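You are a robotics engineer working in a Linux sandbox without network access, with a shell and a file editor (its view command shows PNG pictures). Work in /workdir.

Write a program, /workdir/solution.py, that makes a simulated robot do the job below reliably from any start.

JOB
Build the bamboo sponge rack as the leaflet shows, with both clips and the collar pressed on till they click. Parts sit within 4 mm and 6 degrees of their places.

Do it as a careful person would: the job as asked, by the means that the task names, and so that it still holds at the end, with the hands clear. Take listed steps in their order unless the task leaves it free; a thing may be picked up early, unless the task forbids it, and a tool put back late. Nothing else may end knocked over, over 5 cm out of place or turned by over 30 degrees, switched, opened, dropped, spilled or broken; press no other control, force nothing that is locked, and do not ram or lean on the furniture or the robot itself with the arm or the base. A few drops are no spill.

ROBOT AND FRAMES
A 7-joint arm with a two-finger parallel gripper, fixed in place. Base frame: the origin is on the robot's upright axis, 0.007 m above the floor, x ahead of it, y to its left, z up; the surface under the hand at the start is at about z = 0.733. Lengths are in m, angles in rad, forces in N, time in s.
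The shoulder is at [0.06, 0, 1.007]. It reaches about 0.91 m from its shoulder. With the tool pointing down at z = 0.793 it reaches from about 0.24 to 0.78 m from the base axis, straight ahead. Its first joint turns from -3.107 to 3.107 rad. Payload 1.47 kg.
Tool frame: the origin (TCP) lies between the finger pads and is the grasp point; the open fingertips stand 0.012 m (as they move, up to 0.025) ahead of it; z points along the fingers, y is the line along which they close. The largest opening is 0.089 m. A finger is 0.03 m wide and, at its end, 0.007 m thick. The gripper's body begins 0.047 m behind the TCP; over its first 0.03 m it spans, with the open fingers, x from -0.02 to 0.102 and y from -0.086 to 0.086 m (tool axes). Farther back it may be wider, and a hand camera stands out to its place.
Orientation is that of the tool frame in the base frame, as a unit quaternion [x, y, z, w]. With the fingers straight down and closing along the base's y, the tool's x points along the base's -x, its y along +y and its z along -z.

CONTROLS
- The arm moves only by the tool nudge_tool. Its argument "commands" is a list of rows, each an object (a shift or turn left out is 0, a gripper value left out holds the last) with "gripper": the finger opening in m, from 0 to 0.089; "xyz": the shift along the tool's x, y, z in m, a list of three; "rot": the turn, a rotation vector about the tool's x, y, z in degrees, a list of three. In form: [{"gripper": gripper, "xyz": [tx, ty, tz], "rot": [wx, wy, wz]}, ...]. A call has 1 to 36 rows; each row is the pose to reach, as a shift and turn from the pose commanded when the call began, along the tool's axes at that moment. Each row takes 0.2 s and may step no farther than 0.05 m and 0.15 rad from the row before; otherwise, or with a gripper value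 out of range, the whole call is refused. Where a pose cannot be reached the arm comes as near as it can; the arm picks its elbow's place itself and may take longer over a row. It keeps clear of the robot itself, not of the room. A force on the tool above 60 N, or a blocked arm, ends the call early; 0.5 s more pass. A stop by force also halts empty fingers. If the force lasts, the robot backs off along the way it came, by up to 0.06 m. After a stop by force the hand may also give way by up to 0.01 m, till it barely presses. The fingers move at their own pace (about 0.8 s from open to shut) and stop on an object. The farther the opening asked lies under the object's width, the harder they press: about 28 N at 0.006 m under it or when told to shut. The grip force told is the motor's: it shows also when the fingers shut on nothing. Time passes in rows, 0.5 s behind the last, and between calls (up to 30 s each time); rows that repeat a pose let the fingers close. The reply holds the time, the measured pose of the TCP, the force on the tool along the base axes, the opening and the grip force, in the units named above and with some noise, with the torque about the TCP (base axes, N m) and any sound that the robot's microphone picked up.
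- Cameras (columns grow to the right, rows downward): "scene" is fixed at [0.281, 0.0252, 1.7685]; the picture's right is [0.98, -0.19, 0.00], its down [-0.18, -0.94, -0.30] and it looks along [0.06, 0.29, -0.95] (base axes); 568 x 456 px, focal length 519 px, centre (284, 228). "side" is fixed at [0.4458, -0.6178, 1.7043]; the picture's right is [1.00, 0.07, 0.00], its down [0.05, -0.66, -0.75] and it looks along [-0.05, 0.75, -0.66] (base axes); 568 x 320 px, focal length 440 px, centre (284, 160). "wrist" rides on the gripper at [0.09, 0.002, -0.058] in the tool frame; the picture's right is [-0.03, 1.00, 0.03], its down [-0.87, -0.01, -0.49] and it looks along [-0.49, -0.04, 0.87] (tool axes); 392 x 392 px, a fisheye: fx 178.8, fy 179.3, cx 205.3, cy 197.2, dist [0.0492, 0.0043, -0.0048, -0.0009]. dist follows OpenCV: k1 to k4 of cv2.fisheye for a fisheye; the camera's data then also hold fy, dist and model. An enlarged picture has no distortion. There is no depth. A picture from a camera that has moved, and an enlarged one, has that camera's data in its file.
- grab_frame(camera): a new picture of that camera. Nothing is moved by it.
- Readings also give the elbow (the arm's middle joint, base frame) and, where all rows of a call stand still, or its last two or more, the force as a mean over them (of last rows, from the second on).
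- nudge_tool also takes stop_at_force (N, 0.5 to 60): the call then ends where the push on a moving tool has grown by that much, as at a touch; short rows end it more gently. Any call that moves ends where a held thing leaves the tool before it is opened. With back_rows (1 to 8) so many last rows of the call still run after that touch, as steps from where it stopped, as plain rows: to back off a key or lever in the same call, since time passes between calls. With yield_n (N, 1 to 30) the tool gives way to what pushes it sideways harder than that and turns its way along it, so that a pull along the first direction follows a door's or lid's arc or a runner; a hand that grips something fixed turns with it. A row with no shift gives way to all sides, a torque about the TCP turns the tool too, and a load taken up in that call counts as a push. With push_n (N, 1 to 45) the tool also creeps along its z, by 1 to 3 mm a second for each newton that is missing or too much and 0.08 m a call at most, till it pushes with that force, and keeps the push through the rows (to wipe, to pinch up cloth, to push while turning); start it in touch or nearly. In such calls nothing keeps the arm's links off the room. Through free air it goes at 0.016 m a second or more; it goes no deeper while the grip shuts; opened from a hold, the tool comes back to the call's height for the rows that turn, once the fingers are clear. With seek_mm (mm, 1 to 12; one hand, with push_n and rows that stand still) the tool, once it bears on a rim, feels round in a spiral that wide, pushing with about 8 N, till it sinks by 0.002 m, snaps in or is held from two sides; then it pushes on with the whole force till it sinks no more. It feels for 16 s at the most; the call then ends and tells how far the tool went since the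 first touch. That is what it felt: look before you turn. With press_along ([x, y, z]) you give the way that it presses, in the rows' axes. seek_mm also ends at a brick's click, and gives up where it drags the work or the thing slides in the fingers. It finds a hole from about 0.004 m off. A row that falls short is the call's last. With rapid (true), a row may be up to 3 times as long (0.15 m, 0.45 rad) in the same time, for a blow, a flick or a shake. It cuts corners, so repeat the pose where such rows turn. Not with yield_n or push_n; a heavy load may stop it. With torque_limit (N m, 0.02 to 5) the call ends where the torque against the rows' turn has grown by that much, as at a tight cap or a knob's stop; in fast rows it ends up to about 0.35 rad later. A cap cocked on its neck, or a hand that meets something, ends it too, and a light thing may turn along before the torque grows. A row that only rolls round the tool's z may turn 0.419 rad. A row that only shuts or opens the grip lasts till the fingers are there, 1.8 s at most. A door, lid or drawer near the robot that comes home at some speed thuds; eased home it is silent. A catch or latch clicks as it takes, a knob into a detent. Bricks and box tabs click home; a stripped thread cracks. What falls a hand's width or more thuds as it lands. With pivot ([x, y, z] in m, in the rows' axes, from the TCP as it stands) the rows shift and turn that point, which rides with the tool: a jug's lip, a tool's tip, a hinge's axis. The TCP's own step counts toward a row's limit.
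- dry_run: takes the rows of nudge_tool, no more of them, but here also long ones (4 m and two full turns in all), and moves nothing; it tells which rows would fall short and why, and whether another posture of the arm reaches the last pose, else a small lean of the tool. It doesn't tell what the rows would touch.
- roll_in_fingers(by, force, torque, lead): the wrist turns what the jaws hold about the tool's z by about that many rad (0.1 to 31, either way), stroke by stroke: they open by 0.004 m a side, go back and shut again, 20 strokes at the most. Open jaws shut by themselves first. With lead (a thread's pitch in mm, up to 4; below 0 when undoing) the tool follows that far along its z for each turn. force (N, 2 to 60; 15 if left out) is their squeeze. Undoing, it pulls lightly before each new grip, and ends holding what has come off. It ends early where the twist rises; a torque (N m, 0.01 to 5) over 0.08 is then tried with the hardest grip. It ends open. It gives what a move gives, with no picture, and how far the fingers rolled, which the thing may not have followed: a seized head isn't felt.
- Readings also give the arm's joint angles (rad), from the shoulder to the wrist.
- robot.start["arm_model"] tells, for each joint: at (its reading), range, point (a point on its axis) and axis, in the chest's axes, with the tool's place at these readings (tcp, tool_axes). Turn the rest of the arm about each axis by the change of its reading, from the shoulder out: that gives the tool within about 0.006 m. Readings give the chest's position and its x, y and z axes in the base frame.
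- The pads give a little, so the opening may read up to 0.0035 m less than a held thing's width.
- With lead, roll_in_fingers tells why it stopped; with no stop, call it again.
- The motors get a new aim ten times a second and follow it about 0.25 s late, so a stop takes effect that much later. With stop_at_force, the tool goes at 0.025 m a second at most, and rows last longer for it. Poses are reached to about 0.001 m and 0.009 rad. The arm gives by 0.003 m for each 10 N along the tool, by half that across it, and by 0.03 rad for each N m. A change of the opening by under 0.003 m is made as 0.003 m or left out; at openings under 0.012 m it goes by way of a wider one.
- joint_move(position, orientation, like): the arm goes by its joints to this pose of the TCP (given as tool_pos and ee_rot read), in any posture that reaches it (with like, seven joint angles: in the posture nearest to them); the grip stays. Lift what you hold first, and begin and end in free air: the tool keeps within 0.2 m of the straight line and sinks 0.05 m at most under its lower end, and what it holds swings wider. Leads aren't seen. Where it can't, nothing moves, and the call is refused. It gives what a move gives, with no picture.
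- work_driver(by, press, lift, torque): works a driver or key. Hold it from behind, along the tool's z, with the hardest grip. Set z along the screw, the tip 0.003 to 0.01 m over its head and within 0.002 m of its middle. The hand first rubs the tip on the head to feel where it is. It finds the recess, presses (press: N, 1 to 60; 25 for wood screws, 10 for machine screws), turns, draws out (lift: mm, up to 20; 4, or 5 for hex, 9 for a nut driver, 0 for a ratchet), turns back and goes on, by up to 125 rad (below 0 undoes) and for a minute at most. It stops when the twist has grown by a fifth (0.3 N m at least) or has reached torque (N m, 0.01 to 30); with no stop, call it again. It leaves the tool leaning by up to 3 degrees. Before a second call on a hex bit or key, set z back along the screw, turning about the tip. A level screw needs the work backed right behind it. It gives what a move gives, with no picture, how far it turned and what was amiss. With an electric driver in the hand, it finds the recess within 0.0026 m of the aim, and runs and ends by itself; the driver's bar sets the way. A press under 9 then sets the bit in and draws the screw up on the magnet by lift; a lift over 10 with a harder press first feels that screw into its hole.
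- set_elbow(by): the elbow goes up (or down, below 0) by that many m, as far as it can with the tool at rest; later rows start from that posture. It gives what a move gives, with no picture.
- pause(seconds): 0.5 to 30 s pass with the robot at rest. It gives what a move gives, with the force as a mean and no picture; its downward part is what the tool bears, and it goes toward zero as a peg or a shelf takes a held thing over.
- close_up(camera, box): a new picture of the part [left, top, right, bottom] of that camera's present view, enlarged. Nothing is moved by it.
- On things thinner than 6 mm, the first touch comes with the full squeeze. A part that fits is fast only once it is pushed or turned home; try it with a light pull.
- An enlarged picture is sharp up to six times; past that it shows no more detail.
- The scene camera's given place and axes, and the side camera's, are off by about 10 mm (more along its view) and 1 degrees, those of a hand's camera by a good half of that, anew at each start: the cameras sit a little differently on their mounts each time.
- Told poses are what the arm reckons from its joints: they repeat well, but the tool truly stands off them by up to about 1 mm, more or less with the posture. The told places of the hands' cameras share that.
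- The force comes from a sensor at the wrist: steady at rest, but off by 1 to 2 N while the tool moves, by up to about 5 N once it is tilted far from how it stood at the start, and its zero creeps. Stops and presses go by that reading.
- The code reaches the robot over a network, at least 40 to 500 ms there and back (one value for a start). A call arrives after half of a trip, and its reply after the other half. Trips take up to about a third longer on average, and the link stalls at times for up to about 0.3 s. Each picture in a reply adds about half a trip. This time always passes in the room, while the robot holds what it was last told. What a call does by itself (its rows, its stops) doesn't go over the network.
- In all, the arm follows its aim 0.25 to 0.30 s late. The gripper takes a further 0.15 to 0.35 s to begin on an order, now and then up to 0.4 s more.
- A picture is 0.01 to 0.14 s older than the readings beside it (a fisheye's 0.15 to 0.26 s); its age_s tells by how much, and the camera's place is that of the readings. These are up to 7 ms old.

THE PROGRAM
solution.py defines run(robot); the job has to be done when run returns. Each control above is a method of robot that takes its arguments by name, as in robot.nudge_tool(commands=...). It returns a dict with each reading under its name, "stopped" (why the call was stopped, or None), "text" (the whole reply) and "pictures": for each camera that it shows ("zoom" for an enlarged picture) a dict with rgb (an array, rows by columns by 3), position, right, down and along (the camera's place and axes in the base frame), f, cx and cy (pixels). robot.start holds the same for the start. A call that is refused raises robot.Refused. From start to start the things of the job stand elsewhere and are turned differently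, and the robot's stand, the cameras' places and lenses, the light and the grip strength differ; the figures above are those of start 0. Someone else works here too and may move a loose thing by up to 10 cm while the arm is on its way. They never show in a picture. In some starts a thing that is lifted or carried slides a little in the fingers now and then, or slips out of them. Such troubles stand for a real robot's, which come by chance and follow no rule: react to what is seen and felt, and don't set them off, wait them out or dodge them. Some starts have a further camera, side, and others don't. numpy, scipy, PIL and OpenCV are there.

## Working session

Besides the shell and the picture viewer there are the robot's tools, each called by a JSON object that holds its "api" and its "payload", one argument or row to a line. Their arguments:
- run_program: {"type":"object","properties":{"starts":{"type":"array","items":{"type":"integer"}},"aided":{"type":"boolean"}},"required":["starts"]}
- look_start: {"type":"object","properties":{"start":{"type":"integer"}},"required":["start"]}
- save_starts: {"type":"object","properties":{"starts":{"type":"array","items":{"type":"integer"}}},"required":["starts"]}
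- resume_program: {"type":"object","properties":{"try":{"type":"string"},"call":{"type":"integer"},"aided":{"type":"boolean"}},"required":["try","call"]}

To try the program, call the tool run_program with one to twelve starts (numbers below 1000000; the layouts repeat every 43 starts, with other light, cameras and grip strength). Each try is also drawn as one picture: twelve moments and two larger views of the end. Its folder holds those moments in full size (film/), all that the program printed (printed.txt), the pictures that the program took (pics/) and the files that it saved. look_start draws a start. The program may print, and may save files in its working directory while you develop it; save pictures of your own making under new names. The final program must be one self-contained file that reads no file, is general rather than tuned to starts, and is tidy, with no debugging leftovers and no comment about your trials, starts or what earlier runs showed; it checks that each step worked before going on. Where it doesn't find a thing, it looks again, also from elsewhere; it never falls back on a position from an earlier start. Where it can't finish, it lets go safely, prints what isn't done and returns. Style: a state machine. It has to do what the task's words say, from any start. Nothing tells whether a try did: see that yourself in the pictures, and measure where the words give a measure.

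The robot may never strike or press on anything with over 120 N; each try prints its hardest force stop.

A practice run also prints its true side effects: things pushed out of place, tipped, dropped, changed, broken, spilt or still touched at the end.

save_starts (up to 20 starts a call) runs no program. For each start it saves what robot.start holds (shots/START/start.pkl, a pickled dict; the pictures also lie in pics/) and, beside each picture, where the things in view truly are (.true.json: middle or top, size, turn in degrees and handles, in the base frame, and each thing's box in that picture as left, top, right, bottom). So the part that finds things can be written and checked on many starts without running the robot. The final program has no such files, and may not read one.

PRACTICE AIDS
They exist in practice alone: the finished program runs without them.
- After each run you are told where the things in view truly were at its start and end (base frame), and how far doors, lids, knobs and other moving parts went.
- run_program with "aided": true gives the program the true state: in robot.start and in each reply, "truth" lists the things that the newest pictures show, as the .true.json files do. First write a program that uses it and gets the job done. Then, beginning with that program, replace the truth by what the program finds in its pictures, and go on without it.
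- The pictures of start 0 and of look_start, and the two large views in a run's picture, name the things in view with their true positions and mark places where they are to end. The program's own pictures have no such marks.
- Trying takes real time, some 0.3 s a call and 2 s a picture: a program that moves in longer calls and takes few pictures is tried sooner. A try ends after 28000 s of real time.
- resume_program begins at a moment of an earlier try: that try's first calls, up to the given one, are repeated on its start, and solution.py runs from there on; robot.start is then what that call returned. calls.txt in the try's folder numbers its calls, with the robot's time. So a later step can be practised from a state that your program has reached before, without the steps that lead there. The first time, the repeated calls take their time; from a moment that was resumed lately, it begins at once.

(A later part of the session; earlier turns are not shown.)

```bash
cd /workdir && ls && wc -l src/*.py 2>/dev/null; cat build.sh
```

```text
MAXTROUBLE
__pycache__
build.sh
cal16.pkl
dev_collect.py
dev_log.py
ed.py
lg.sh
m1.py
m2.py
m3.py
m4.py
m5.py
meas.py
mont.py
off.py
pics
rect.py
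res.py
runs
shots
solution.py
src
start0
sv.py
t1.py
t10.py
t11.py
t12.py
t13.py
t14.py
t15.py
t16.py
t17.py
t2.py
t3.py
t4.py
t5.py
t6.py
t7.py
t8.py
t9.py
tab.py
tp.py
tr.sh
xp.py
   241 src/a_head.py
   255 src/b_parts.py
   161 src/c_fit.py
    67 src/d_kin.py
   222 src/e_arm.py
   122 src/f_find.py
   263 src/g_world.py
   100 src/h_move.py
   198 src/i_grasp.py
    57 src/j_gauge.py
   346 src/k_job.py
  2032 total
#!/bin/bash
cd /workdir; cat src/*.py > solution.py
if [ "$1" = dev ]; then cat $2 >> solution.py; fi
python3 -m py_compile solution.py
```

```bash
cd /workdir && cat src/a_head.py src/b_parts.py
```

```text
"""Builds the bamboo sponge rack: end panels, slats, rail, clips, holders, collar.

Parts are found and followed by fitting their edge models to close-ups of the scene and wrist
cameras. Poses are 4x4 matrices in the robot's base frame. The rack's frame lies under the middle
of its base, x toward the two rings, y toward the leaflet.
"""
import contextlib
import copy
import enum
import functools
import itertools
import operator
import re
from collections import namedtuple
from dataclasses import dataclass

import cv2
import numpy as np
from scipy.optimize import least_squares, linprog
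from scipy.spatial.transform import Rotation

MM = 0.001
X, Y, Z = np.eye(3)


# ------------------------------------------------------------------------------------------ poses

def pose(position=(0, 0, 0), turn=(0, 0, 0)):
    """A pose from a position and a rotation vector or matrix."""
    out = np.eye(4)
    turn = np.array(turn, float)
    out[:3, :3] = turn if turn.ndim == 2 else cv2.Rodrigues(turn)[0]
    out[:3, 3] = position
    return out


def inverse(frame):
    return pose(-frame[:3, :3].T @ frame[:3, 3], frame[:3, :3].T)


def carry(frame, points):
    return np.asarray(points) @ frame[:3, :3].T + frame[:3, 3]


def shifted(frame, shift):
    return pose(shift) @ frame


def turn_of(frame):
    return Rotation.from_matrix(frame[..., :3, :3]).as_rotvec()


def unit(vector):
    return vector / np.maximum(np.linalg.norm(vector, axis=-1, keepdims=True), 1e-12)


def angle_between(a, b):
    return float(np.arccos(np.clip(unit(a) @ unit(b), -1, 1)))


def turn_onto(a, b):
    """The shortest rotation vector that takes direction a to direction b."""
    return unit(np.cross(a, b)) * angle_between(a, b)


def turned(frame, turn, about=None):
    """The pose turned about a point, by default its own origin."""
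    about = frame[:3, 3] if about is None else about
    return pose(about, turn) @ pose(-about) @ frame


def distance(a, b):
    return float(np.linalg.norm(a[:3, 3] - b[:3, 3]))


def within(a, b, metres, degrees):
    return distance(a, b) < metres and np.linalg.norm(turn_of(inverse(a) @ b)) < np.radians(degrees)


# ----------------------------------------------------------------------------------------- shapes

class Solid:
    """A union of boxes, for sight lines and clearances."""

    def __init__(self, frames, halves):
        self.frames = np.array(frames, float).reshape(-1, 4, 4)
        self.halves = np.array(halves, float).reshape(-1, 3)

    @staticmethod
    def of_corners(corners):
        corners = np.array(corners, float)
        return Solid([pose(c.mean(0)) for c in corners], np.abs(corners[:, 1] - corners[:, 0]) / 2)

    @staticmethod
    def union(solids):
        solids = [Solid([], []), *solids]
        return Solid(np.concatenate([s.frames for s in solids]), np.concatenate([s.halves for s in solids]))

    def __getitem__(self, which):
        return Solid(self.frames[which], self.halves[which])

    def at(self, frame):
        return Solid(frame @ self.frames, self.halves)

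    def _local(self, points):
        frames = self.frames.astype(np.float32)
        return frames[:, :3, :3].transpose(0, 2, 1) @ (points.T.astype(np.float32) - frames[:, :3, 3:])

    def hides(self, points, eye):
        """Which of the points cannot be seen from the eye."""
        if not len(points):
            return np.zeros(0, bool)
        rays, centres = unit(points - eye), self.frames[:, :3, 3] - eye
        aim = unit(rays.mean(0))
        size = np.linalg.norm(self.halves, axis=1) / np.maximum(np.linalg.norm(centres, axis=1), 1e-6)
        cone = np.linalg.norm(rays - aim, axis=1).max() + np.where(size < 0.7, 1.1 * size, 2)
        boxes = self[np.linalg.norm(unit(centres) - aim, axis=1) < cone]
        start = boxes._local(points - 0.6 * MM * rays)
        way = boxes._local(eye[None]) - start
        way[way == 0] = 1e-9
        half = np.maximum(boxes.halves - 0.1 * MM, 0).astype(np.float32)[:, :, None]
        middle, spread = -start / way, half / np.abs(way)
        enter, leave = (middle - spread).max(1), (middle + spread).min(1)
        return ((enter < leave) & (leave > 0) & (leave < 1)).any(0)

    def corners(self):
        signs = np.array(list(itertools.product((-1, 1), repeat=3)))
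        local = self.halves[:, None] * signs
        return (local @ self.frames[:, :3, :3].transpose(0, 2, 1) + self.frames[:, None, :3, 3]).reshape(-1, 3)

    def gap(self, other, limit=0.03):
        """The least gap to another solid, told up to the limit; negative where the two overlap."""
        spans = [solid.frames[:, :3, :3] * solid.halves[:, None] for solid in (self, other)]
        apart = self.frames[:, None, :3, 3] - other.frames[:, :3, 3]
        rough = np.abs(apart) - np.abs(spans[0]).sum(2)[:, None] - np.abs(spans[1]).sum(2)
        i, j = np.nonzero(rough.max(2) < limit)
        own, others = self.frames[i, :3, :3].transpose(0, 2, 1), other.frames[j, :3, :3].transpose(0, 2, 1)
        crossed = np.cross(own[:, :, None], others[:, None]).reshape(-1, 9, 3)
        axes = np.concatenate([own, others, unit(crossed + 1e-9)], 1)
        extents = np.abs(axes @ np.concatenate([spans[0][i], spans[1][j]], 2)).sum(2)
        return float((np.abs(axes @ apart[i, j, :, None])[..., 0] - extents).max(1).min(initial=limit))

    def cloud(self, step):
        """Points all over the boxes' faces."""
        out = []
        for frame, half in zip(self.frames, self.halves):
            ticks = [np.linspace(-1, 1, 2 + int(2 * h / step)) for h in half]
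            grid = np.stack(np.meshgrid(*ticks), -1).reshape(-1, 3)
            out.append(carry(frame, grid[np.abs(grid).max(1) == 1] * half))
        return np.concatenate(out)


NOTHING = Solid([], [])


class Shape:
    """A thing's edges and volume. It is drawn in millimetres; `done` scales it to metres."""

    def __init__(self, step=3.0, softness=1.0):
        self.step, self.softness = step, softness       # the spacing of its edge points; how vague its edges look
        self._rows, self._frames, self._halves, self._walls = [], [], [], []

    def line(self, a, b, normal, other):
        count = max(1, int(np.linalg.norm(b - a) / self.step + 0.37))
        for k in range(count):
            self._rows.append([a + (b - a) * (k + 0.5) / count, unit(b - a), normal, other])

    def prism(self, outline, low, high, axes=(X, Y, Z), caps=(-1, 1)):
        """The edges of an anticlockwise outline drawn out along the third axis."""
        u, v, w = axes
        corners = [a * u + b * v for a, b in outline]
        sides = [unit(b - a) for a, b in zip(corners, corners[1:] + corners[:1])]
        normals = [(side @ v) * u - (side @ u) * v for side in sides]
        for k, (a, b) in enumerate(zip(corners, corners[1:] + corners[:1])):
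            for cap in caps:
                level = (high if cap > 0 else low) * w
                self.line(a + level, b + level, normals[k], cap * w)
            if normals[k] @ normals[k - 1] < 0.85:
                self.line(a + low * w, a + high * w, normals[k], normals[k - 1])

    def fill(self, a, b, frame=np.eye(4)):
        self._frames.append(frame @ pose(np.add(a, b) / 2))
        self._halves.append(np.abs(np.subtract(b, a)) / 2)

    def block(self, a, b):
        self.prism([(a[0], a[1]), (b[0], a[1]), (b[0], b[1]), (a[0], b[1])], a[2], b[2])
        self.fill(a, b)

    def lathe(self, profile, frame=np.eye(4)):
        """The rims and outer walls of an anticlockwise (radius, height) profile turned about z."""
        profile = np.array(profile, float)
        normals = unit(np.diff(profile, axis=0))[:, ::-1] * [1, -1]
        for k, (radius, height) in enumerate(profile[1:-1], 1):
            count = 4 * max(4, int(1.6 * radius / self.step))
            for angle in np.arange(count) * 2 * np.pi / count:
                out, along, up = (frame @ pose(turn=angle * Z))[:3, :3].T
                faces = [n[0] * out + n[1] * up for n in normals[k - 1:k + 1]]
                self._rows.append([frame[:3, 3] + radius * out + height * up, along, *faces])
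        for (radius, low), (_, high), normal in zip(profile, profile[1:], normals):
            if normal[0] > 0.999:
                count = max(2, int((high - low) / self.step + 0.37))
                for height in low + (high - low) * (np.arange(count) + 0.5) / count:
                    self._walls += [[*carry(frame, height * Z), side * radius, *frame[:3, 2]] for side in (-1, 1)]

    def fill_tube(self, inner, outer, low, high, frame=np.eye(4)):
        for angle in np.arange(16) * np.pi / 8:
            self.fill((inner, -0.19 * outer, low), (0.98 * outer, 0.19 * outer, high), frame @ pose(turn=angle * Z))

    def fill_rod(self, radius, low, high, frame=np.eye(4)):
        a, b = radius * np.cos(np.pi / 8), radius * np.sin(np.pi / 8)
        for angle in np.arange(4) * np.pi / 4:
            self.fill((-a, -b, low), (a, b, high), frame @ pose(turn=angle * Z))

    def done(self, scale):
        size = scale * MM
        self.points, self.tangents, *self.faces = np.array(self._rows).transpose(1, 0, 2)
        self.points = self.points * size
        self.walls = np.array(self._walls).reshape(-1, 7) * ([size] * 4 + [1] * 3)
        self.solid = Solid(self._frames, np.array(self._halves) * size)
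        self.solid.frames[:, :3, 3] *= size
        self.corners = self.solid.corners()
        self.radius = float(np.linalg.norm(self.corners, axis=1).max())
        self.skin = np.random.default_rng(0).permutation(self.solid.cloud(2 * self.step * MM))[:150]
        return self

    def edges_from(self, eye):
        """Points, directions and outward ways of the edges and outlines that show from an eye in the shape's frame."""
        sight = unit(eye - self.points)
        facing = np.maximum(*[(face * sight).sum(1) for face in self.faces]) > 0.03
        centre, radius, axis = self.walls[:, :3], self.walls[:, 3:4], self.walls[:, 4:]
        across = np.cross(axis, eye - centre)
        ratio = np.clip(radius / np.maximum(np.linalg.norm(across, axis=1, keepdims=True), 1e-9), -1, 1)
        outline = centre + radius * (ratio * np.cross(unit(across), axis) + np.sqrt(1 - ratio ** 2) * unit(across))
        beside = np.abs(ratio[:, 0]) < 0.8
        points = np.concatenate([self.points[facing], outline[beside]])
        tangents = np.concatenate([self.tangents[facing], axis[beside]])
        outwards = np.concatenate([sum(self.faces)[facing], unit(outline - centre)[beside]])
        shown = ~self.solid.hides(points, eye) & (np.abs((tangents * unit(eye - points)).sum(1)) < 0.97)
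        return points[shown], tangents[shown], outwards[shown]


# ------------------------------------------------------------------------------------------ parts
# Sizes are in millimetres at scale 1; the scale is measured. A part's origin is its middle.

USUAL_SCALE = 0.96
SLOTS = (-127.7, 42.3)
RINGS = ((112.4, 43.0), (112.4, -43.0))
PLATE, BOARD = 14.0, 12.0
NOTCHES = (18.0, -10.0, -38.0, -66.0)
FORK = 58.9
CLIP_DEPTH = 8.0


def base_shape():
    shape = Shape(4.0)
    outline = [(143.5 * sx + 11.2 * np.cos(t), 78.4 * sy + 11.2 * np.sin(t))
               for quarter, (sx, sy) in enumerate([(1, 1), (-1, 1), (-1, -1), (1, -1)])
               for t in (quarter + np.linspace(0, 1, 5)) * np.pi / 2]
    shape.prism(outline, 0, PLATE - 0.2, caps=(1,))
    shape.fill((-151, -86, 0), (151, 86, PLATE - 0.2))
    for side in (-1, 1):
        shape.fill((-147, side * 86, 0), (147, side * 89.6, PLATE - 0.2))
        shape.fill((side * 151, -82, 0), (side * 154.7, 82, PLATE - 0.2))
    for x, side in itertools.product(SLOTS, (-1, 1)):
        wall = [(5.5, PLATE), (10.3, PLATE), (10.3, 31.8), (5.5, 30.6)]
        shape.prism([(side * x + u, z) for u, z in wall], -83.6, 83.6, (side * X, Z, Y))
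        shape.fill((x + side * 5.5, -83.6, PLATE), (x + side * 10.3, 83.6, 30.6))
        end = [(78.4, PLATE), (83.6, PLATE), (83.6, 31.8), (78.4, 30.6)]
        shape.prism(end, x - 5.5, x + 5.5, (side * Y, Z, X), caps=())
        shape.fill((x - 5.5, side * 78.4, PLATE), (x + 5.5, side * 83.6, 30.6))
    for x, y in RINGS:
        ring = [(40, PLATE), (30, PLATE), (30, 25.4), (25.6, 25.2), (25.6, PLATE), (0, PLATE)]
        shape.lathe(ring, pose((x, y, 0)))
        shape.fill_tube(25.6, 30, PLATE, 25.2, pose((x, y, 0)))
    return shape


def board_shape():
    shape = Shape(6.0)
    shape.block((-390, -140.5, -BOARD), (390, 159.5, 0))
    stands = [(-195 - 42 * k, 9.5, 8, 7) for k in range(4)]
    stands += [(-363, 9.5, 9.5, 10), (195, 60, 8.5, 15), (245, 60, 8.5, 15)]
    for (x, y, apart, height), side, end in itertools.product(stands, (-1, 1), (-50, 50)):
        shape.block((x + side * apart - 2.8, y + end - 8, 0), (x + side * apart + 2.8, y + end + 8, height))
    return shape


def leaflet_shape():
    """The leaning card with its ruled lines; the origin is the middle of its lower edge."""
    shape = Shape(8.0, softness=1.5)
    face = pose(turn=np.radians(61) * X)
    lines = [((-x, y), (x, y)) for x, y in ((209, 0), (200, 8.5), (200, 95.5), (200, 185))]
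    lines += [((x, low), (x, 185)) for x, low in ((-209, 0), (-200.5, 9), (-100, 96), (0, 9), (100, 96), (209, 0))]
    for ends in lines:
        shape.line(*carry(face, np.pad(ends, ((0, 0), (0, 1)))), face[:3, 2], face[:3, 2])
    shape.fill((-212, 0, -10), (212, 305, 0), face)
    shape.fill((-212, 10, 0), (212, 195, 4))
    return shape


def panel_shape():
    shape = Shape(3.0)
    outline = [(-77.8, -70), (77.8, -70), (77.8, 68), (76, 69.9), (FORK + 8.3, 69.9), (FORK + 6.5, 68),
               (FORK + 6.5, 49), (FORK - 6.5, 49), (FORK - 6.5, 68), (FORK - 8.3, 69.9), (40, 69.9), (40, -20.2)]
    for y in NOTCHES:
        outline += [(y + 6.9, -20.2), (y + 4.9, -22.2), (y + 4.9, -28.2),
                    (y - 4.9, -28.2), (y - 4.9, -22.2), (y - 6.9, -20.2)]
        shape.fill((-5, y + 5.9, -28.2), (5, y + 22.1, -20.2))
    shape.prism(outline + [(-77.8, -20.2)], -5, 5, (Y, Z, X))
    shape.fill((-5, -77.8, -28.2), (5, -71.9, -20.2))
    shape.fill((-5, -77.8, -70), (5, 77.8, -28.2))
    shape.fill((-5, 40, -28.2), (5, 77.8, 49))
    shape.fill((-5, 40, 49), (5, FORK - 6.5, 69))
    shape.fill((-5, FORK + 6.5, 49), (5, 77.8, 69))
    return shape


def slat_shape():
    shape = Shape(3.0)
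    outline = [(-102.9, -11)]
    for x in (-85, 85):
        outline += [(x - 7.8, -11), (x - 5.8, -9), (x - 5.8, -3), (x + 5.8, -3), (x + 5.8, -9), (x + 7.8, -11)]
        shape.fill((x * 1.08, -4.45, -11), (x * 1.21, 4.45, -3))
    shape.prism(outline + [(102.9, -11), (102.9, 11), (-102.9, 11)], -4.45, 4.45, (X, Z, Y))
    shape.fill((-102.9, -4.45, -3), (102.9, 4.45, 11))
    shape.fill((-78.2, -4.45, -11), (78.2, 4.45, -2))
    return shape


def rail_shape():
    shape = Shape(3.0, softness=1.8)
    along = pose(turn=np.pi / 2 * Y)
    shape.lathe([(0, -104.5), (8.9, -104.5), (8.9, -96), (6, -96), (6, 96), (8.9, 96), (8.9, 104.5), (0, 104.5)], along)
    for radius, low, high in ((6, -96, 96), (8.9, -104.5, -96), (8.9, 96, 104.5)):
        shape.fill_rod(radius, low, high, along)
    return shape


def clip_shape():
    shape = Shape(2.0, softness=1.4)
    roof = CLIP_DEPTH - 8
    for x, y, top in ((9.15, 23.05, 7.7), (5.4, 19.4, roof)):
        shape.prism([(-x, -y), (x, -y), (x, y), (-x, y)], -7.9, top)
    shape.fill((-9.15, -23.05, roof), (9.15, 23.05, 7.7))
    for side in (-1, 1):
        shape.fill((side * 5.4, -23.05, -7.9), (side * 9.15, 23.05, roof + 1))
        shape.fill((-9.15, side * 19.4, -7.9), (9.15, side * 23.05, roof + 1))
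    return shape


def holder_shape(height):
    shape = Shape(2.5)
    top = height / 2
    shape.lathe([(0, 0.5 - top), (25.05, 0.5 - top), (25.05, top - 0.2), (21.6, top - 0.8), (21.6, 0)])
    shape.fill_tube(21.6, 25.05, 0.5 - top, top - 0.8)
    shape.fill_rod(23, 0.5 - top, 4 - top)
    return shape


def collar_shape():
    shape = Shape(2.5)
    shape.lathe([(13, 0), (13, -8.7), (20.7, -8.7), (20.7, -1), (25.4, -1), (25.4, 9), (16, 9), (13, 6), (13, 0)])
    shape.fill_tube(16, 25.4, -1, 9)
    shape.fill_tube(13, 20.7, -8.7, 6)
    return shape


Pinch = namedtuple("Pinch", "point axis width cost")
Pinch.__doc__ = "Where the fingers can close on a part, along which axis, and how much worse than the best it is."
Rest = namedtuple("Rest", "turn span step", defaults=[360, None])
Rest.__doc__ = "A way that a part can lie: its turn from upright, and the degrees of yaw to try it in."

QUARTER = np.pi / 2


def turns_about(axis, degrees):
    return [pose(turn=np.radians(angle) * axis) for angle in degrees]


@dataclass(eq=False)
class Kind:
    """All that is known of one sort of part."""
    name: str
    count: int
    shape: Shape
    tint: str
    rests: list             # the ways that it can lie, the usual two first
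    pinches: list
    likes: list             # the turns after which it looks the same
    bite: float             # how far the fingertips reach past the pinched point
    entry: float            # how far it slides into its seat
    halfway: tuple = (QUARTER * Y, -QUARTER * Y)    # the turns in which it is set down on its way to upright
    spin: np.ndarray = None     # the axis of a round part
    press_opening: float = None     # for a part that clicks: how far apart the fingertips press on it

    @property
    def clicks(self):
        return self.press_opening is not None

    def squared(self, frame):
        """The pose with a round part spun so that its y lies level and its z points up if it can."""
        if self.spin is None:
            return frame
        y, across = frame[:3, 1], frame[:3, :3] @ np.cross(self.spin, Y)
        return frame @ pose(turn=np.arctan2(-y[2], across[2]) * self.spin)

    def nearest(self, target, frame):
        """Of the poses that look like the target, the one nearest to the given frame."""
        goal = max((target @ like for like in self.likes), key=lambda goal: (goal * frame)[:3, :3].sum())
        if self.spin is None:
            return goal
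        swing = turn_onto(frame[:3, :3] @ self.spin, goal[:3, :3] @ self.spin)
        return pose(goal[:3, 3], turned(frame, swing)[:3, :3])

    def offset(self, frame, goal, eye):
        """How far the part's corners are from a goal, as seen from an eye; depth is vague and counts less."""
        corners = carry(frame, self.shape.corners)
        shifts, sights = carry(self.nearest(goal, frame), self.shape.corners) - corners, unit(corners - eye)
        return np.linalg.norm(shifts - 0.6 * (shifts * sights).sum(1, keepdims=True) * sights, axis=1).max()


def catalogue(scale):
    def pinch(point, axis, width, cost=0.0):
        return Pinch(np.multiply(point, scale * MM), axis, width * scale * MM, cost)

    spots = (0, -20, 20, -40, 40, -60, 60, -90, 90)
    around = [turn[:3, 1] for turn in turns_about(Z, range(0, 180, 15))]
    rolls = turns_about(X, (0, -15, 15, -30, 30))
    end_for_end, any_way = turns_about(Z, (0, 180)), turns_about(Z, range(0, 360, 30))
    round_rests = [Rest(0 * X, 1), Rest(0.44 * X, 360, 30), Rest(QUARTER * X, 180)]
    kinds = [
        Kind("end panel", 2, panel_shape().done(scale), "wood",
             [Rest(0 * X, 180), Rest(np.pi * Z, 180), Rest(QUARTER * Y), Rest(-QUARTER * Y)],
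             [pinch((0, y, z), X, 10, cost) for y, z, cost in ((FORK, 50, 0), (10, -38, 3), (-52, -38, 4))]
             + [pinch((0, FORK, z), Y, 38, 3 + z / 40) for z in (0, 16, 32, 48)]
             + [pinch((0, y, -45), Z, 50, 3 - y / 40) for y in (4, -24, -52)],
             [pose()], bite=12 * MM, entry=18 * MM, halfway=(-QUARTER * X,)),
        Kind("brush holder", 1, holder_shape(95).done(scale), "white", round_rests,
             [pinch(z * Z, axis, 50, cost) for axis in around for z, cost in ((30, 0), (5, 1))],
             any_way, bite=12 * MM, entry=12 * MM, spin=Z),
        Kind("scourer holder", 1, holder_shape(42).done(scale), "teal", round_rests,
             [pinch(7 * Z, axis, 50) for axis in around], any_way, bite=11 * MM, entry=12 * MM, spin=Z),
        Kind("brush collar", 1, collar_shape().done(scale), "teal", round_rests,
             [pinch(4 * Z, axis, 51) for axis in around], any_way, bite=4 * MM, entry=8 * MM, spin=Z,
             press_opening=30 * MM),
        Kind("rail clip", 2, clip_shape().done(scale), "teal", [Rest(0 * X, 180), Rest(QUARTER * Y, 180)],
             [pinch(0 * Z, Y, 46.8), pinch(0 * Z, X, 18.8, 0.5)],
             end_for_end, bite=5 * MM, entry=CLIP_DEPTH * MM, press_opening=0.0),
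        Kind("slat", 4, slat_shape().done(scale), "wood",
             [Rest(0 * X, 180), Rest(QUARTER * X, 180), Rest(QUARTER * Y, 180)],
             [pinch((x, 0, 6), Y, 9, (x / 35) ** 2) for x in spots]
             + [pinch(x * X, Z, 22, 1 + (x / 80) ** 2) for x in spots], end_for_end, bite=6 * MM, entry=16 * MM),
        Kind("cloth rail", 1, rail_shape().done(scale), "metal", [Rest(0 * X, 180)],
             [pinch(x * X, roll[:3, 1], 12, (x / 25) ** 2) for x in spots for roll in rolls],
             [flip @ roll for flip in end_for_end for roll in rolls], bite=7 * MM, entry=21 * MM, spin=X),
    ]
    return {kind.name: kind for kind in kinds}


class Part:
    """One part, and where it was last seen; its pose is None while it is lost."""

    def __init__(self, kind):
        self.kind, self.pose = kind, None
        self.clicked, self.presses, self.failures = False, 0, 0

    @property
    def solid(self):
        return self.kind.shape.solid.at(self.pose)


@dataclass(eq=False)
class Seat:
    """A part's place in the rack's frame. It rests on the parts of other seats, or else on the base."""
    kind: Kind
    place: np.ndarray
    on: tuple = ()
    part: Part = None


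def leaflet_seats(kinds, scale):
    """The seats in the order that the leaflet fills them."""
    def seat(name, x, y, z, *on):
        return Seat(kinds[name], pose(np.array([x, y, z]) * scale * MM), on)

    middle = np.mean(SLOTS)
    panels = [seat("end panel", x, 0, PLATE + 70) for x in SLOTS]
    brush = seat("brush holder", *RINGS[0], PLATE + 47.5)
    return [*panels,
            *[seat("slat", middle, y, PLATE + 45, *panels) for y in NOTCHES],
            seat("cloth rail", middle, FORK, PLATE + 124, *panels),
            *[seat("rail clip", x, FORK, PLATE + 148 - CLIP_DEPTH, panel) for x, panel in zip(SLOTS, panels)],
            seat("scourer holder", *RINGS[1], PLATE + 21), brush,
            seat("brush collar", *RINGS[0], PLATE + 96, brush)]
```

```bash
cd /workdir && cat src/c_fit.py src/f_find.py
```

```text
# ----------------------------------------------------------------------------------- edge fitting

def camera_pose(picture):
    axes = np.array([picture["right"], picture["down"], picture["along"]]).T
    return pose(picture["position"], Rotation.from_matrix(axes).as_matrix())


class View:
    """An undistorted picture, its camera and its colour gradients."""

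    def __init__(self, picture, camera, blind=NOTHING, tool=None):
        self.camera, self.blind, self.tool = camera, blind, tool
        self.rgb = np.ascontiguousarray(picture["rgb"])
        self.focal = float(picture["f"])
        self.centre = np.array([picture["cx"], picture["cy"]]) - 0.5
        tones = np.log(self.rgb + np.float32(0.25 * self.rgb.mean() + 1), dtype=np.float32)
        tones = cv2.GaussianBlur(tones, (0, 0), 0.8)
        self.slopes = [cv2.Sobel(tones, -1, 1 - k, k, scale=1 / 8) for k in (0, 1)]
        self.faint = 0.003 + 1.5 * float(np.median(np.linalg.norm(self.slopes[0][::3, ::3], axis=2)))
        self._tints = {}

    @property
    def eye(self):
        return self.camera[:3, 3]

    def behind(self, solid):
        """The same view, with what the solid hides left out."""
        view = copy.copy(self)
        view.blind = Solid.union([self.blind, solid])
        return view

    def pixels(self, in_camera):
        return in_camera[..., :2] / np.maximum(in_camera[..., 2:], 1e-4) * self.focal + self.centre

    def project(self, points):
        return self.pixels(carry(inverse(self.camera), points))

    def holds(self, pixels, margin=3):
        return ((pixels > margin) & (pixels < np.array(self.rgb.shape[1::-1]) - 1 - margin)).all(-1)

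    def tinted(self, tint):
        """How well each pixel's colour suits the tint, from 0 to 1."""
        if tint not in self._tints:
            red, green, blue = cv2.split(np.log(cv2.blur(self.rgb, (3, 3)).astype(np.float32) + 4))
            warmth, tealness = red - blue, np.minimum(green, blue + 0.1) - red
            plain = 0.45 - np.maximum(warmth, 2 * tealness)
            margin = {"teal": tealness - 0.2, "wood": warmth - 0.3, "white": plain, "metal": plain + 0.1,
                      "dark": np.minimum(plain, np.percentile(green, 85) - green - 0.15)}[tint]
            self._tints[tint] = np.clip(0.5 + margin / 0.2, 0, 1).astype(np.float32)
        return self._tints[tint]

    def edges_near(self, pixels, normals, reach, count):
        """Offsets along the normals, and strengths from 0 to 1, of the clearest edges about each pixel."""
        steps = np.arange(-reach - 1, reach + 2)
        normals = normals.astype(np.float32)[:, None]
        along = normals[..., ::-1] * np.float32([-1, 1])
        line = (pixels[:, None] + steps[:, None] * normals).astype(np.float32)
        du, dv = [sum(cv2.remap(slope, line + k * along, None, cv2.INTER_LINEAR) for k in (-1.5, 0, 1.5)) / 3
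                  for slope in self.slopes]
        rise = np.linalg.norm(du * normals[..., :1] + dv * normals[..., 1:], axis=2)
        skew = np.linalg.norm(du * along[..., :1] + dv * along[..., 1:], axis=2)[:, 1:-1]
        before, here, after = rise[:, :-2], rise[:, 1:-1], rise[:, 2:]
        clear = np.where((here > before) & (here >= after), np.maximum(here - 1.5 * skew - 0.5 * self.faint, 0), 0)
        offsets = steps[1:-1] + 0.5 * (after - before) / np.maximum(2 * here - before - after, 1e-6)
        best = np.argsort(-clear, axis=1)[:, :count]
        clear = np.take_along_axis(clear, best, 1)
        offsets = np.where(clear > 0, np.take_along_axis(offsets, best, 1), 0)
        return offsets.astype(np.float32), (clear / (clear + self.faint)).astype(np.float32)


Sight = namedtuple("Sight", "view shape in_camera screen")
Sight.__doc__ = "A shape in a view: in_camera(values) gives its pose there, and screen is what may hide it."
Fit = namedtuple("Fit", "values support count")


def rarity(directions):
    """Weights, averaging one, that let the few edges across a long thing count beside the many along it."""
    double = np.exp(2j * np.arctan2(directions[:, 1], directions[:, 0]))
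    weights = np.exp(8 * (double[:, None] * double.conj()).real).sum(1) ** -0.6
    return weights / weights.mean()


def edge_samples(sight, values, spread):
    """The visible edge points' pixels, normals, pixels per metre and normal shifts per spread of each value.

    The last value swells the shape: rounded edges and blur make things look a little thicker or thinner.
    """
    view, frame = sight.view, sight.in_camera(values[:-1])
    points, tangents, outwards = sight.shape.edges_from(inverse(frame)[:3, 3])
    points = points + values[-1] * outwards
    local = carry(frame, points)
    shown = view.holds(view.pixels(local)) & (local[:, 2] > 0.015)
    shown[shown] = ~Solid.union([sight.screen, view.blind]).hides(carry(view.camera, local[shown]), view.eye)
    points, local = points[shown], local[shown]
    pixels = view.pixels(local)
    normals = unit(view.pixels(carry(frame, points + 1e-4 * tangents[shown])) - pixels)[:, ::-1] * [1, -1]
    moved = [view.pixels(carry(sight.in_camera((values + step)[:-1]), points + step[-1] * outwards[shown]))
             for step in 0.001 * np.diag(spread)]
    return pixels, normals, view.focal / local[:, 2], 1000 * ((np.array(moved) - pixels) * normals).sum(2).T


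def settle(starts, prior, shifts, offsets, strengths, widths, weight):
    """Lets each start slide onto the nearest edges while their pull narrows; gives the ends and their hits."""
    shifts = shifts.astype(np.float32)
    for width in widths:
        width = width.astype(np.float32)
        misses = offsets - (starts.astype(np.float32) @ shifts.T)[..., None]
        pulls = strengths * np.exp(-0.5 * np.minimum((misses / width[:, None]) ** 2, 50))
        shares = pulls / (pulls.sum(2, keepdims=True) + 0.15) * (weight / width ** 2)[:, None]
        firmness = (shifts.T * shares.sum(2)[:, None]).astype(float) @ shifts + np.eye(len(prior))
        drive = (shares * misses).sum(2) @ shifts + prior - starts
        starts = starts + np.linalg.solve(firmness, drive[..., None])[..., 0]
    return starts, pulls.max(2)


def fit_edges(sights, spread, tries=24):
    """The values, about zero within their spread, at which the shapes' edges lie on those of the pictures."""
    spread = np.append(spread, 0.1 * MM)
    values = np.zeros(len(spread))
    for share in ((1.0, 0.2, 0.0) if tries else (0.0, 0.0)):
        found = []
        for sight in sights:
            pixels, normals, zoom, shifts = edge_samples(sight, values, spread)
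            if len(pixels) < 4:
                continue
            some = slice(None, None, 1 + len(pixels) // 200 if share else 1)
            doubt = share * np.linalg.norm(shifts[some], axis=1)
            reach = int(np.clip(2.2 * np.percentile(doubt, 90) + 1.2 * MM * np.median(zoom), 4, 70))
            edges = sight.view.edges_near(pixels[some], normals[some], reach, 6 if share else 3)
            found.append((shifts[some], *edges, zoom[some], doubt, rarity(normals[some])))
        if sum(len(rows[0]) for rows in found) < 12:
            return Fit(values[:-1], 0.0, 0)
        shifts, offsets, strengths, zoom, doubt, weights = map(np.concatenate, zip(*found))
        narrow = np.maximum(0.7, 0.25 * MM * zoom) * sights[0].shape.softness
        wide = np.maximum(2 * narrow, 0.4 * doubt)
        widths = [wide * (narrow / wide) ** min(1, k / 7) for k in range(10)]
        starts = share * np.random.default_rng(0).normal(size=(max(1, int(tries * share ** 0.5)), len(spread)))
        starts[0] = 0
        prior = -values / spread
        ends, hits = settle(starts, prior, shifts, offsets, strengths, widths, 0.5 * weights)
        hits = hits * weights
        best = np.argmax(hits.mean(1) - 0.002 * ((ends - prior) ** 2).sum(1))
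        values = values + ends[best] * spread
    return Fit(values[:-1], float(hits[best].mean()), len(weights))


def fit_pose(shape, guess, views, spread, screen=NOTHING, shifts=np.eye(3), turns=None, pivot=None, tries=24):
    """Fits a pose. The spread is that of three shifts and three turns, by default about the shape's own axes."""
    turns = guess[:3, :3] if turns is None else turns

    def moved(values):
        return shifted(turned(guess, turns @ values[3:], pivot), shifts @ values[:3])

    def seen_from(view):
        front = inverse(view.camera)
        return lambda values: front @ moved(values)

    fit = fit_edges([Sight(view, shape, seen_from(view), screen) for view in views], spread, tries)
    return moved(fit.values), fit


# --------------------------------------------------------------------------------- finding things

class Chart:
    """A view's edges, sorted by direction, and its colours, laid out on a level plane about a cell."""

    def __init__(self, view, shape, cell, half, grain):
        self.view, self.shape, self.cell, self.grain = view, shape, cell, grain
        self.half, self.border = np.ceil(np.divide(half, grain)).astype(int), int(1.3 * shape.radius / grain)
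        reach = self.half + self.border
        xs, ys = [(np.arange(-2 * n, 2 * n + 2) - 0.5) * grain / 2 for n in reach]
        spots = carry(cell, np.stack([*np.meshgrid(xs, ys), np.zeros((len(ys), len(xs)))], -1))
        self.pixels = view.project(spots).astype(np.float32)
        du, dv = [cv2.remap(slope, self.pixels, None, cv2.INTER_LINEAR) for slope in view.slopes]
        rise = np.sqrt((du ** 2 + dv ** 2).sum(2))
        rise = np.maximum(rise - 0.8 * view.faint, 0) * (rise > 0.7 * cv2.dilate(rise, np.ones((3, 3))))
        gy, gx = [du * d[..., :1] + dv * d[..., 1:] for d in np.gradient(self.pixels, axis=(0, 1))]
        double = np.arctan2(2 * (gx * gy).sum(2), (gx ** 2 - gy ** 2).sum(2))
        self.edges = []
        for k in range(12):
            layer = rise / (rise + view.faint) * np.clip(4 * np.cos(double - k * np.pi / 6) - 2.5, 0, 1)
            layer = cv2.dilate(layer.astype(np.float32), np.ones((2, 2)))[1::2, 1::2]
            self.edges.append((100 * (layer - 0.5 * cv2.blur(layer, (7, 7)))).astype(np.int16))

    def match(self, tint, attitudes, count):
        """The best few (score, pose) of a shape whose origin lies in the cell, in any of the attitudes."""
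        colour = (100 * cv2.remap(self.view.tinted(tint), self.pixels[::2, ::2], None, cv2.INTER_LINEAR)).astype(np.int16)
        eye = carry(inverse(self.cell), self.view.eye)
        columns, rows = 2 * self.half + 1
        best, which = np.full((rows, columns), -1, np.float32), np.zeros((rows, columns), int)

        def flat(points):
            return (eye[:2] + (points - eye)[:, :2] * eye[2] / (eye[2] - points[:, 2:])) / self.grain

        def mean_under(spots, layers):
            total = np.zeros((rows, columns), np.int16)
            spots = np.clip(np.round(spots).astype(int), -self.border, self.border) + self.border
            for (u, v), layer in zip(spots.tolist(), layers):
                total += layer[v:v + rows, u:u + columns]
            return total * np.float32(0.01 / len(spots))

        body = 0.85 * self.shape.skin[:20]
        for number, attitude in enumerate(attitudes):
            points, tangents, _ = self.shape.edges_from(carry(inverse(attitude), eye))
            spots = flat(carry(attitude, points))
            ways = flat(carry(attitude, points + MM * tangents)) - spots
            bins = np.round(np.arctan2(ways[:, 0], -ways[:, 1]) * 12 / np.pi).astype(int) % 12
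            shares = np.cumsum((np.bincount(bins)[bins] + 3.0) ** -0.6)
            some = np.searchsorted(shares, (np.arange(80) + 0.5) / 80 * shares[-1])
            score = mean_under(spots[some], [self.edges[k] for k in bins[some]])
            score *= np.minimum(1, 0.1 + 1.3 * mean_under(flat(carry(attitude, body)), itertools.repeat(colour)))
            which[score > best] = number
            np.maximum(best, score, out=best)
        peaks = np.argwhere((best == cv2.dilate(best, np.ones((7, 7)))) & (best > 0.08))
        peaks = sorted(peaks.tolist(), key=lambda peak: -best[peak[0], peak[1]])[:count]
        return [(float(best[v, u]), self.cell @ shifted(attitudes[which[v, u]], [*((u, v) - self.half) * self.grain, 0]))
                for v, u in peaks]


def yawed(turn, degrees):
    return [pose(turn=np.radians(angle) * Z) @ pose(turn=turn) for angle in degrees]


def along_sight(view, frame):
    """Axes for shifts: two level ones, and the line of sight scaled to a rise of one."""
    sight = view.eye - frame[:3, 3]
    return np.array([X, Y, sight / sight[2]]).T


def find_fixture(view, shape, tint, guess, half, degrees, heights, grain):
    """The best pose and fit of a large level thing within `half` metres of the guess."""
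    shifts = along_sight(view, guess)
    leads = []
    for height in heights:
        chart = Chart(view, shape, shifted(guess, height * shifts[:, 2]), (half, half), grain)
        leads += chart.match(tint, yawed(0 * X, degrees), 2)
    fits = []
    for _, lead in sorted(leads, key=lambda lead: -lead[0])[:4]:
        spread = np.array([grain, grain, 0.015 * distance(view.camera, lead), 0.012, 0.012, 0.015])
        lead, _ = fit_pose(shape, lead, [view], spread, shifts=along_sight(view, lead), tries=60)
        fits.append(fit_pose(shape, lead, [view], spread * [0.5, 0.5, 0.5, 1, 1, 0.5], shifts=along_sight(view, lead)))
    return max(fits, key=lambda found: found[1].support, default=(guess, Fit(None, 0.0, 0, None)))


def find_fingers(view, shape):
    """The pose and fit of the fingers in a view whose camera is not yet calibrated."""
    axes, spread = view.camera[:3, :3], [0.003, 0.003, 0.005, 0.01, 0.01, 0.01]
    offsets = itertools.product((-8, 0, 8), (-8, 0, 8), (-24, -12, 0, 12, 24))
    leads = [fit_pose(shape, shifted(view.tool, axes @ offset * MM), [view], spread, shifts=axes, tries=60)
             for offset in offsets]
    return fit_pose(shape, max(leads, key=lambda lead: lead[1].support * lead[1].count)[0], [view], spread, shifts=axes)


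def levelled(frame):
    return pose(frame[:3, 3], np.arctan2(frame[1, 0], frame[0, 0]) * Z)


def calibrate(bases, hands):
    """The rack's pose, the parts' scale, the wrist camera's error and the misfit in pixels.

    `bases` holds (view, pose of the base as fitted at the usual scale), `hands` (view, fingers' shape, fitted pose).
    """
    shape = base_shape().done(USUAL_SCALE)
    guess = levelled(bases[0][1])

    def rack(values):
        return guess @ pose(values[:3], values[3] * Z)

    def misses(values):
        sized = rack(values) @ np.diag([1 + values[4]] * 3 + [1])
        out = [values[5:8] / 0.004, values[8:11] / 0.008]
        for view, points, fitted, true in ([(view, shape.points[::10], at, sized) for view, at in bases]
                                           + [(view, hand.points[::2], at, view.tool) for view, hand, at in hands]):
            seen = view.project(carry(fitted, points))
            front = inverse(view.camera @ pose(values[5:8], values[8:11]))
            out.append((view.pixels(carry(front @ true, points)) - seen)[view.holds(seen)].ravel())
        return np.concatenate(out)

    solved = least_squares(misses, np.zeros(11), x_scale=0.01)
    values = solved.x
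    return rack(values), USUAL_SCALE * (1 + values[4]), pose(values[5:8], values[8:11]), float(np.std(solved.fun))
```

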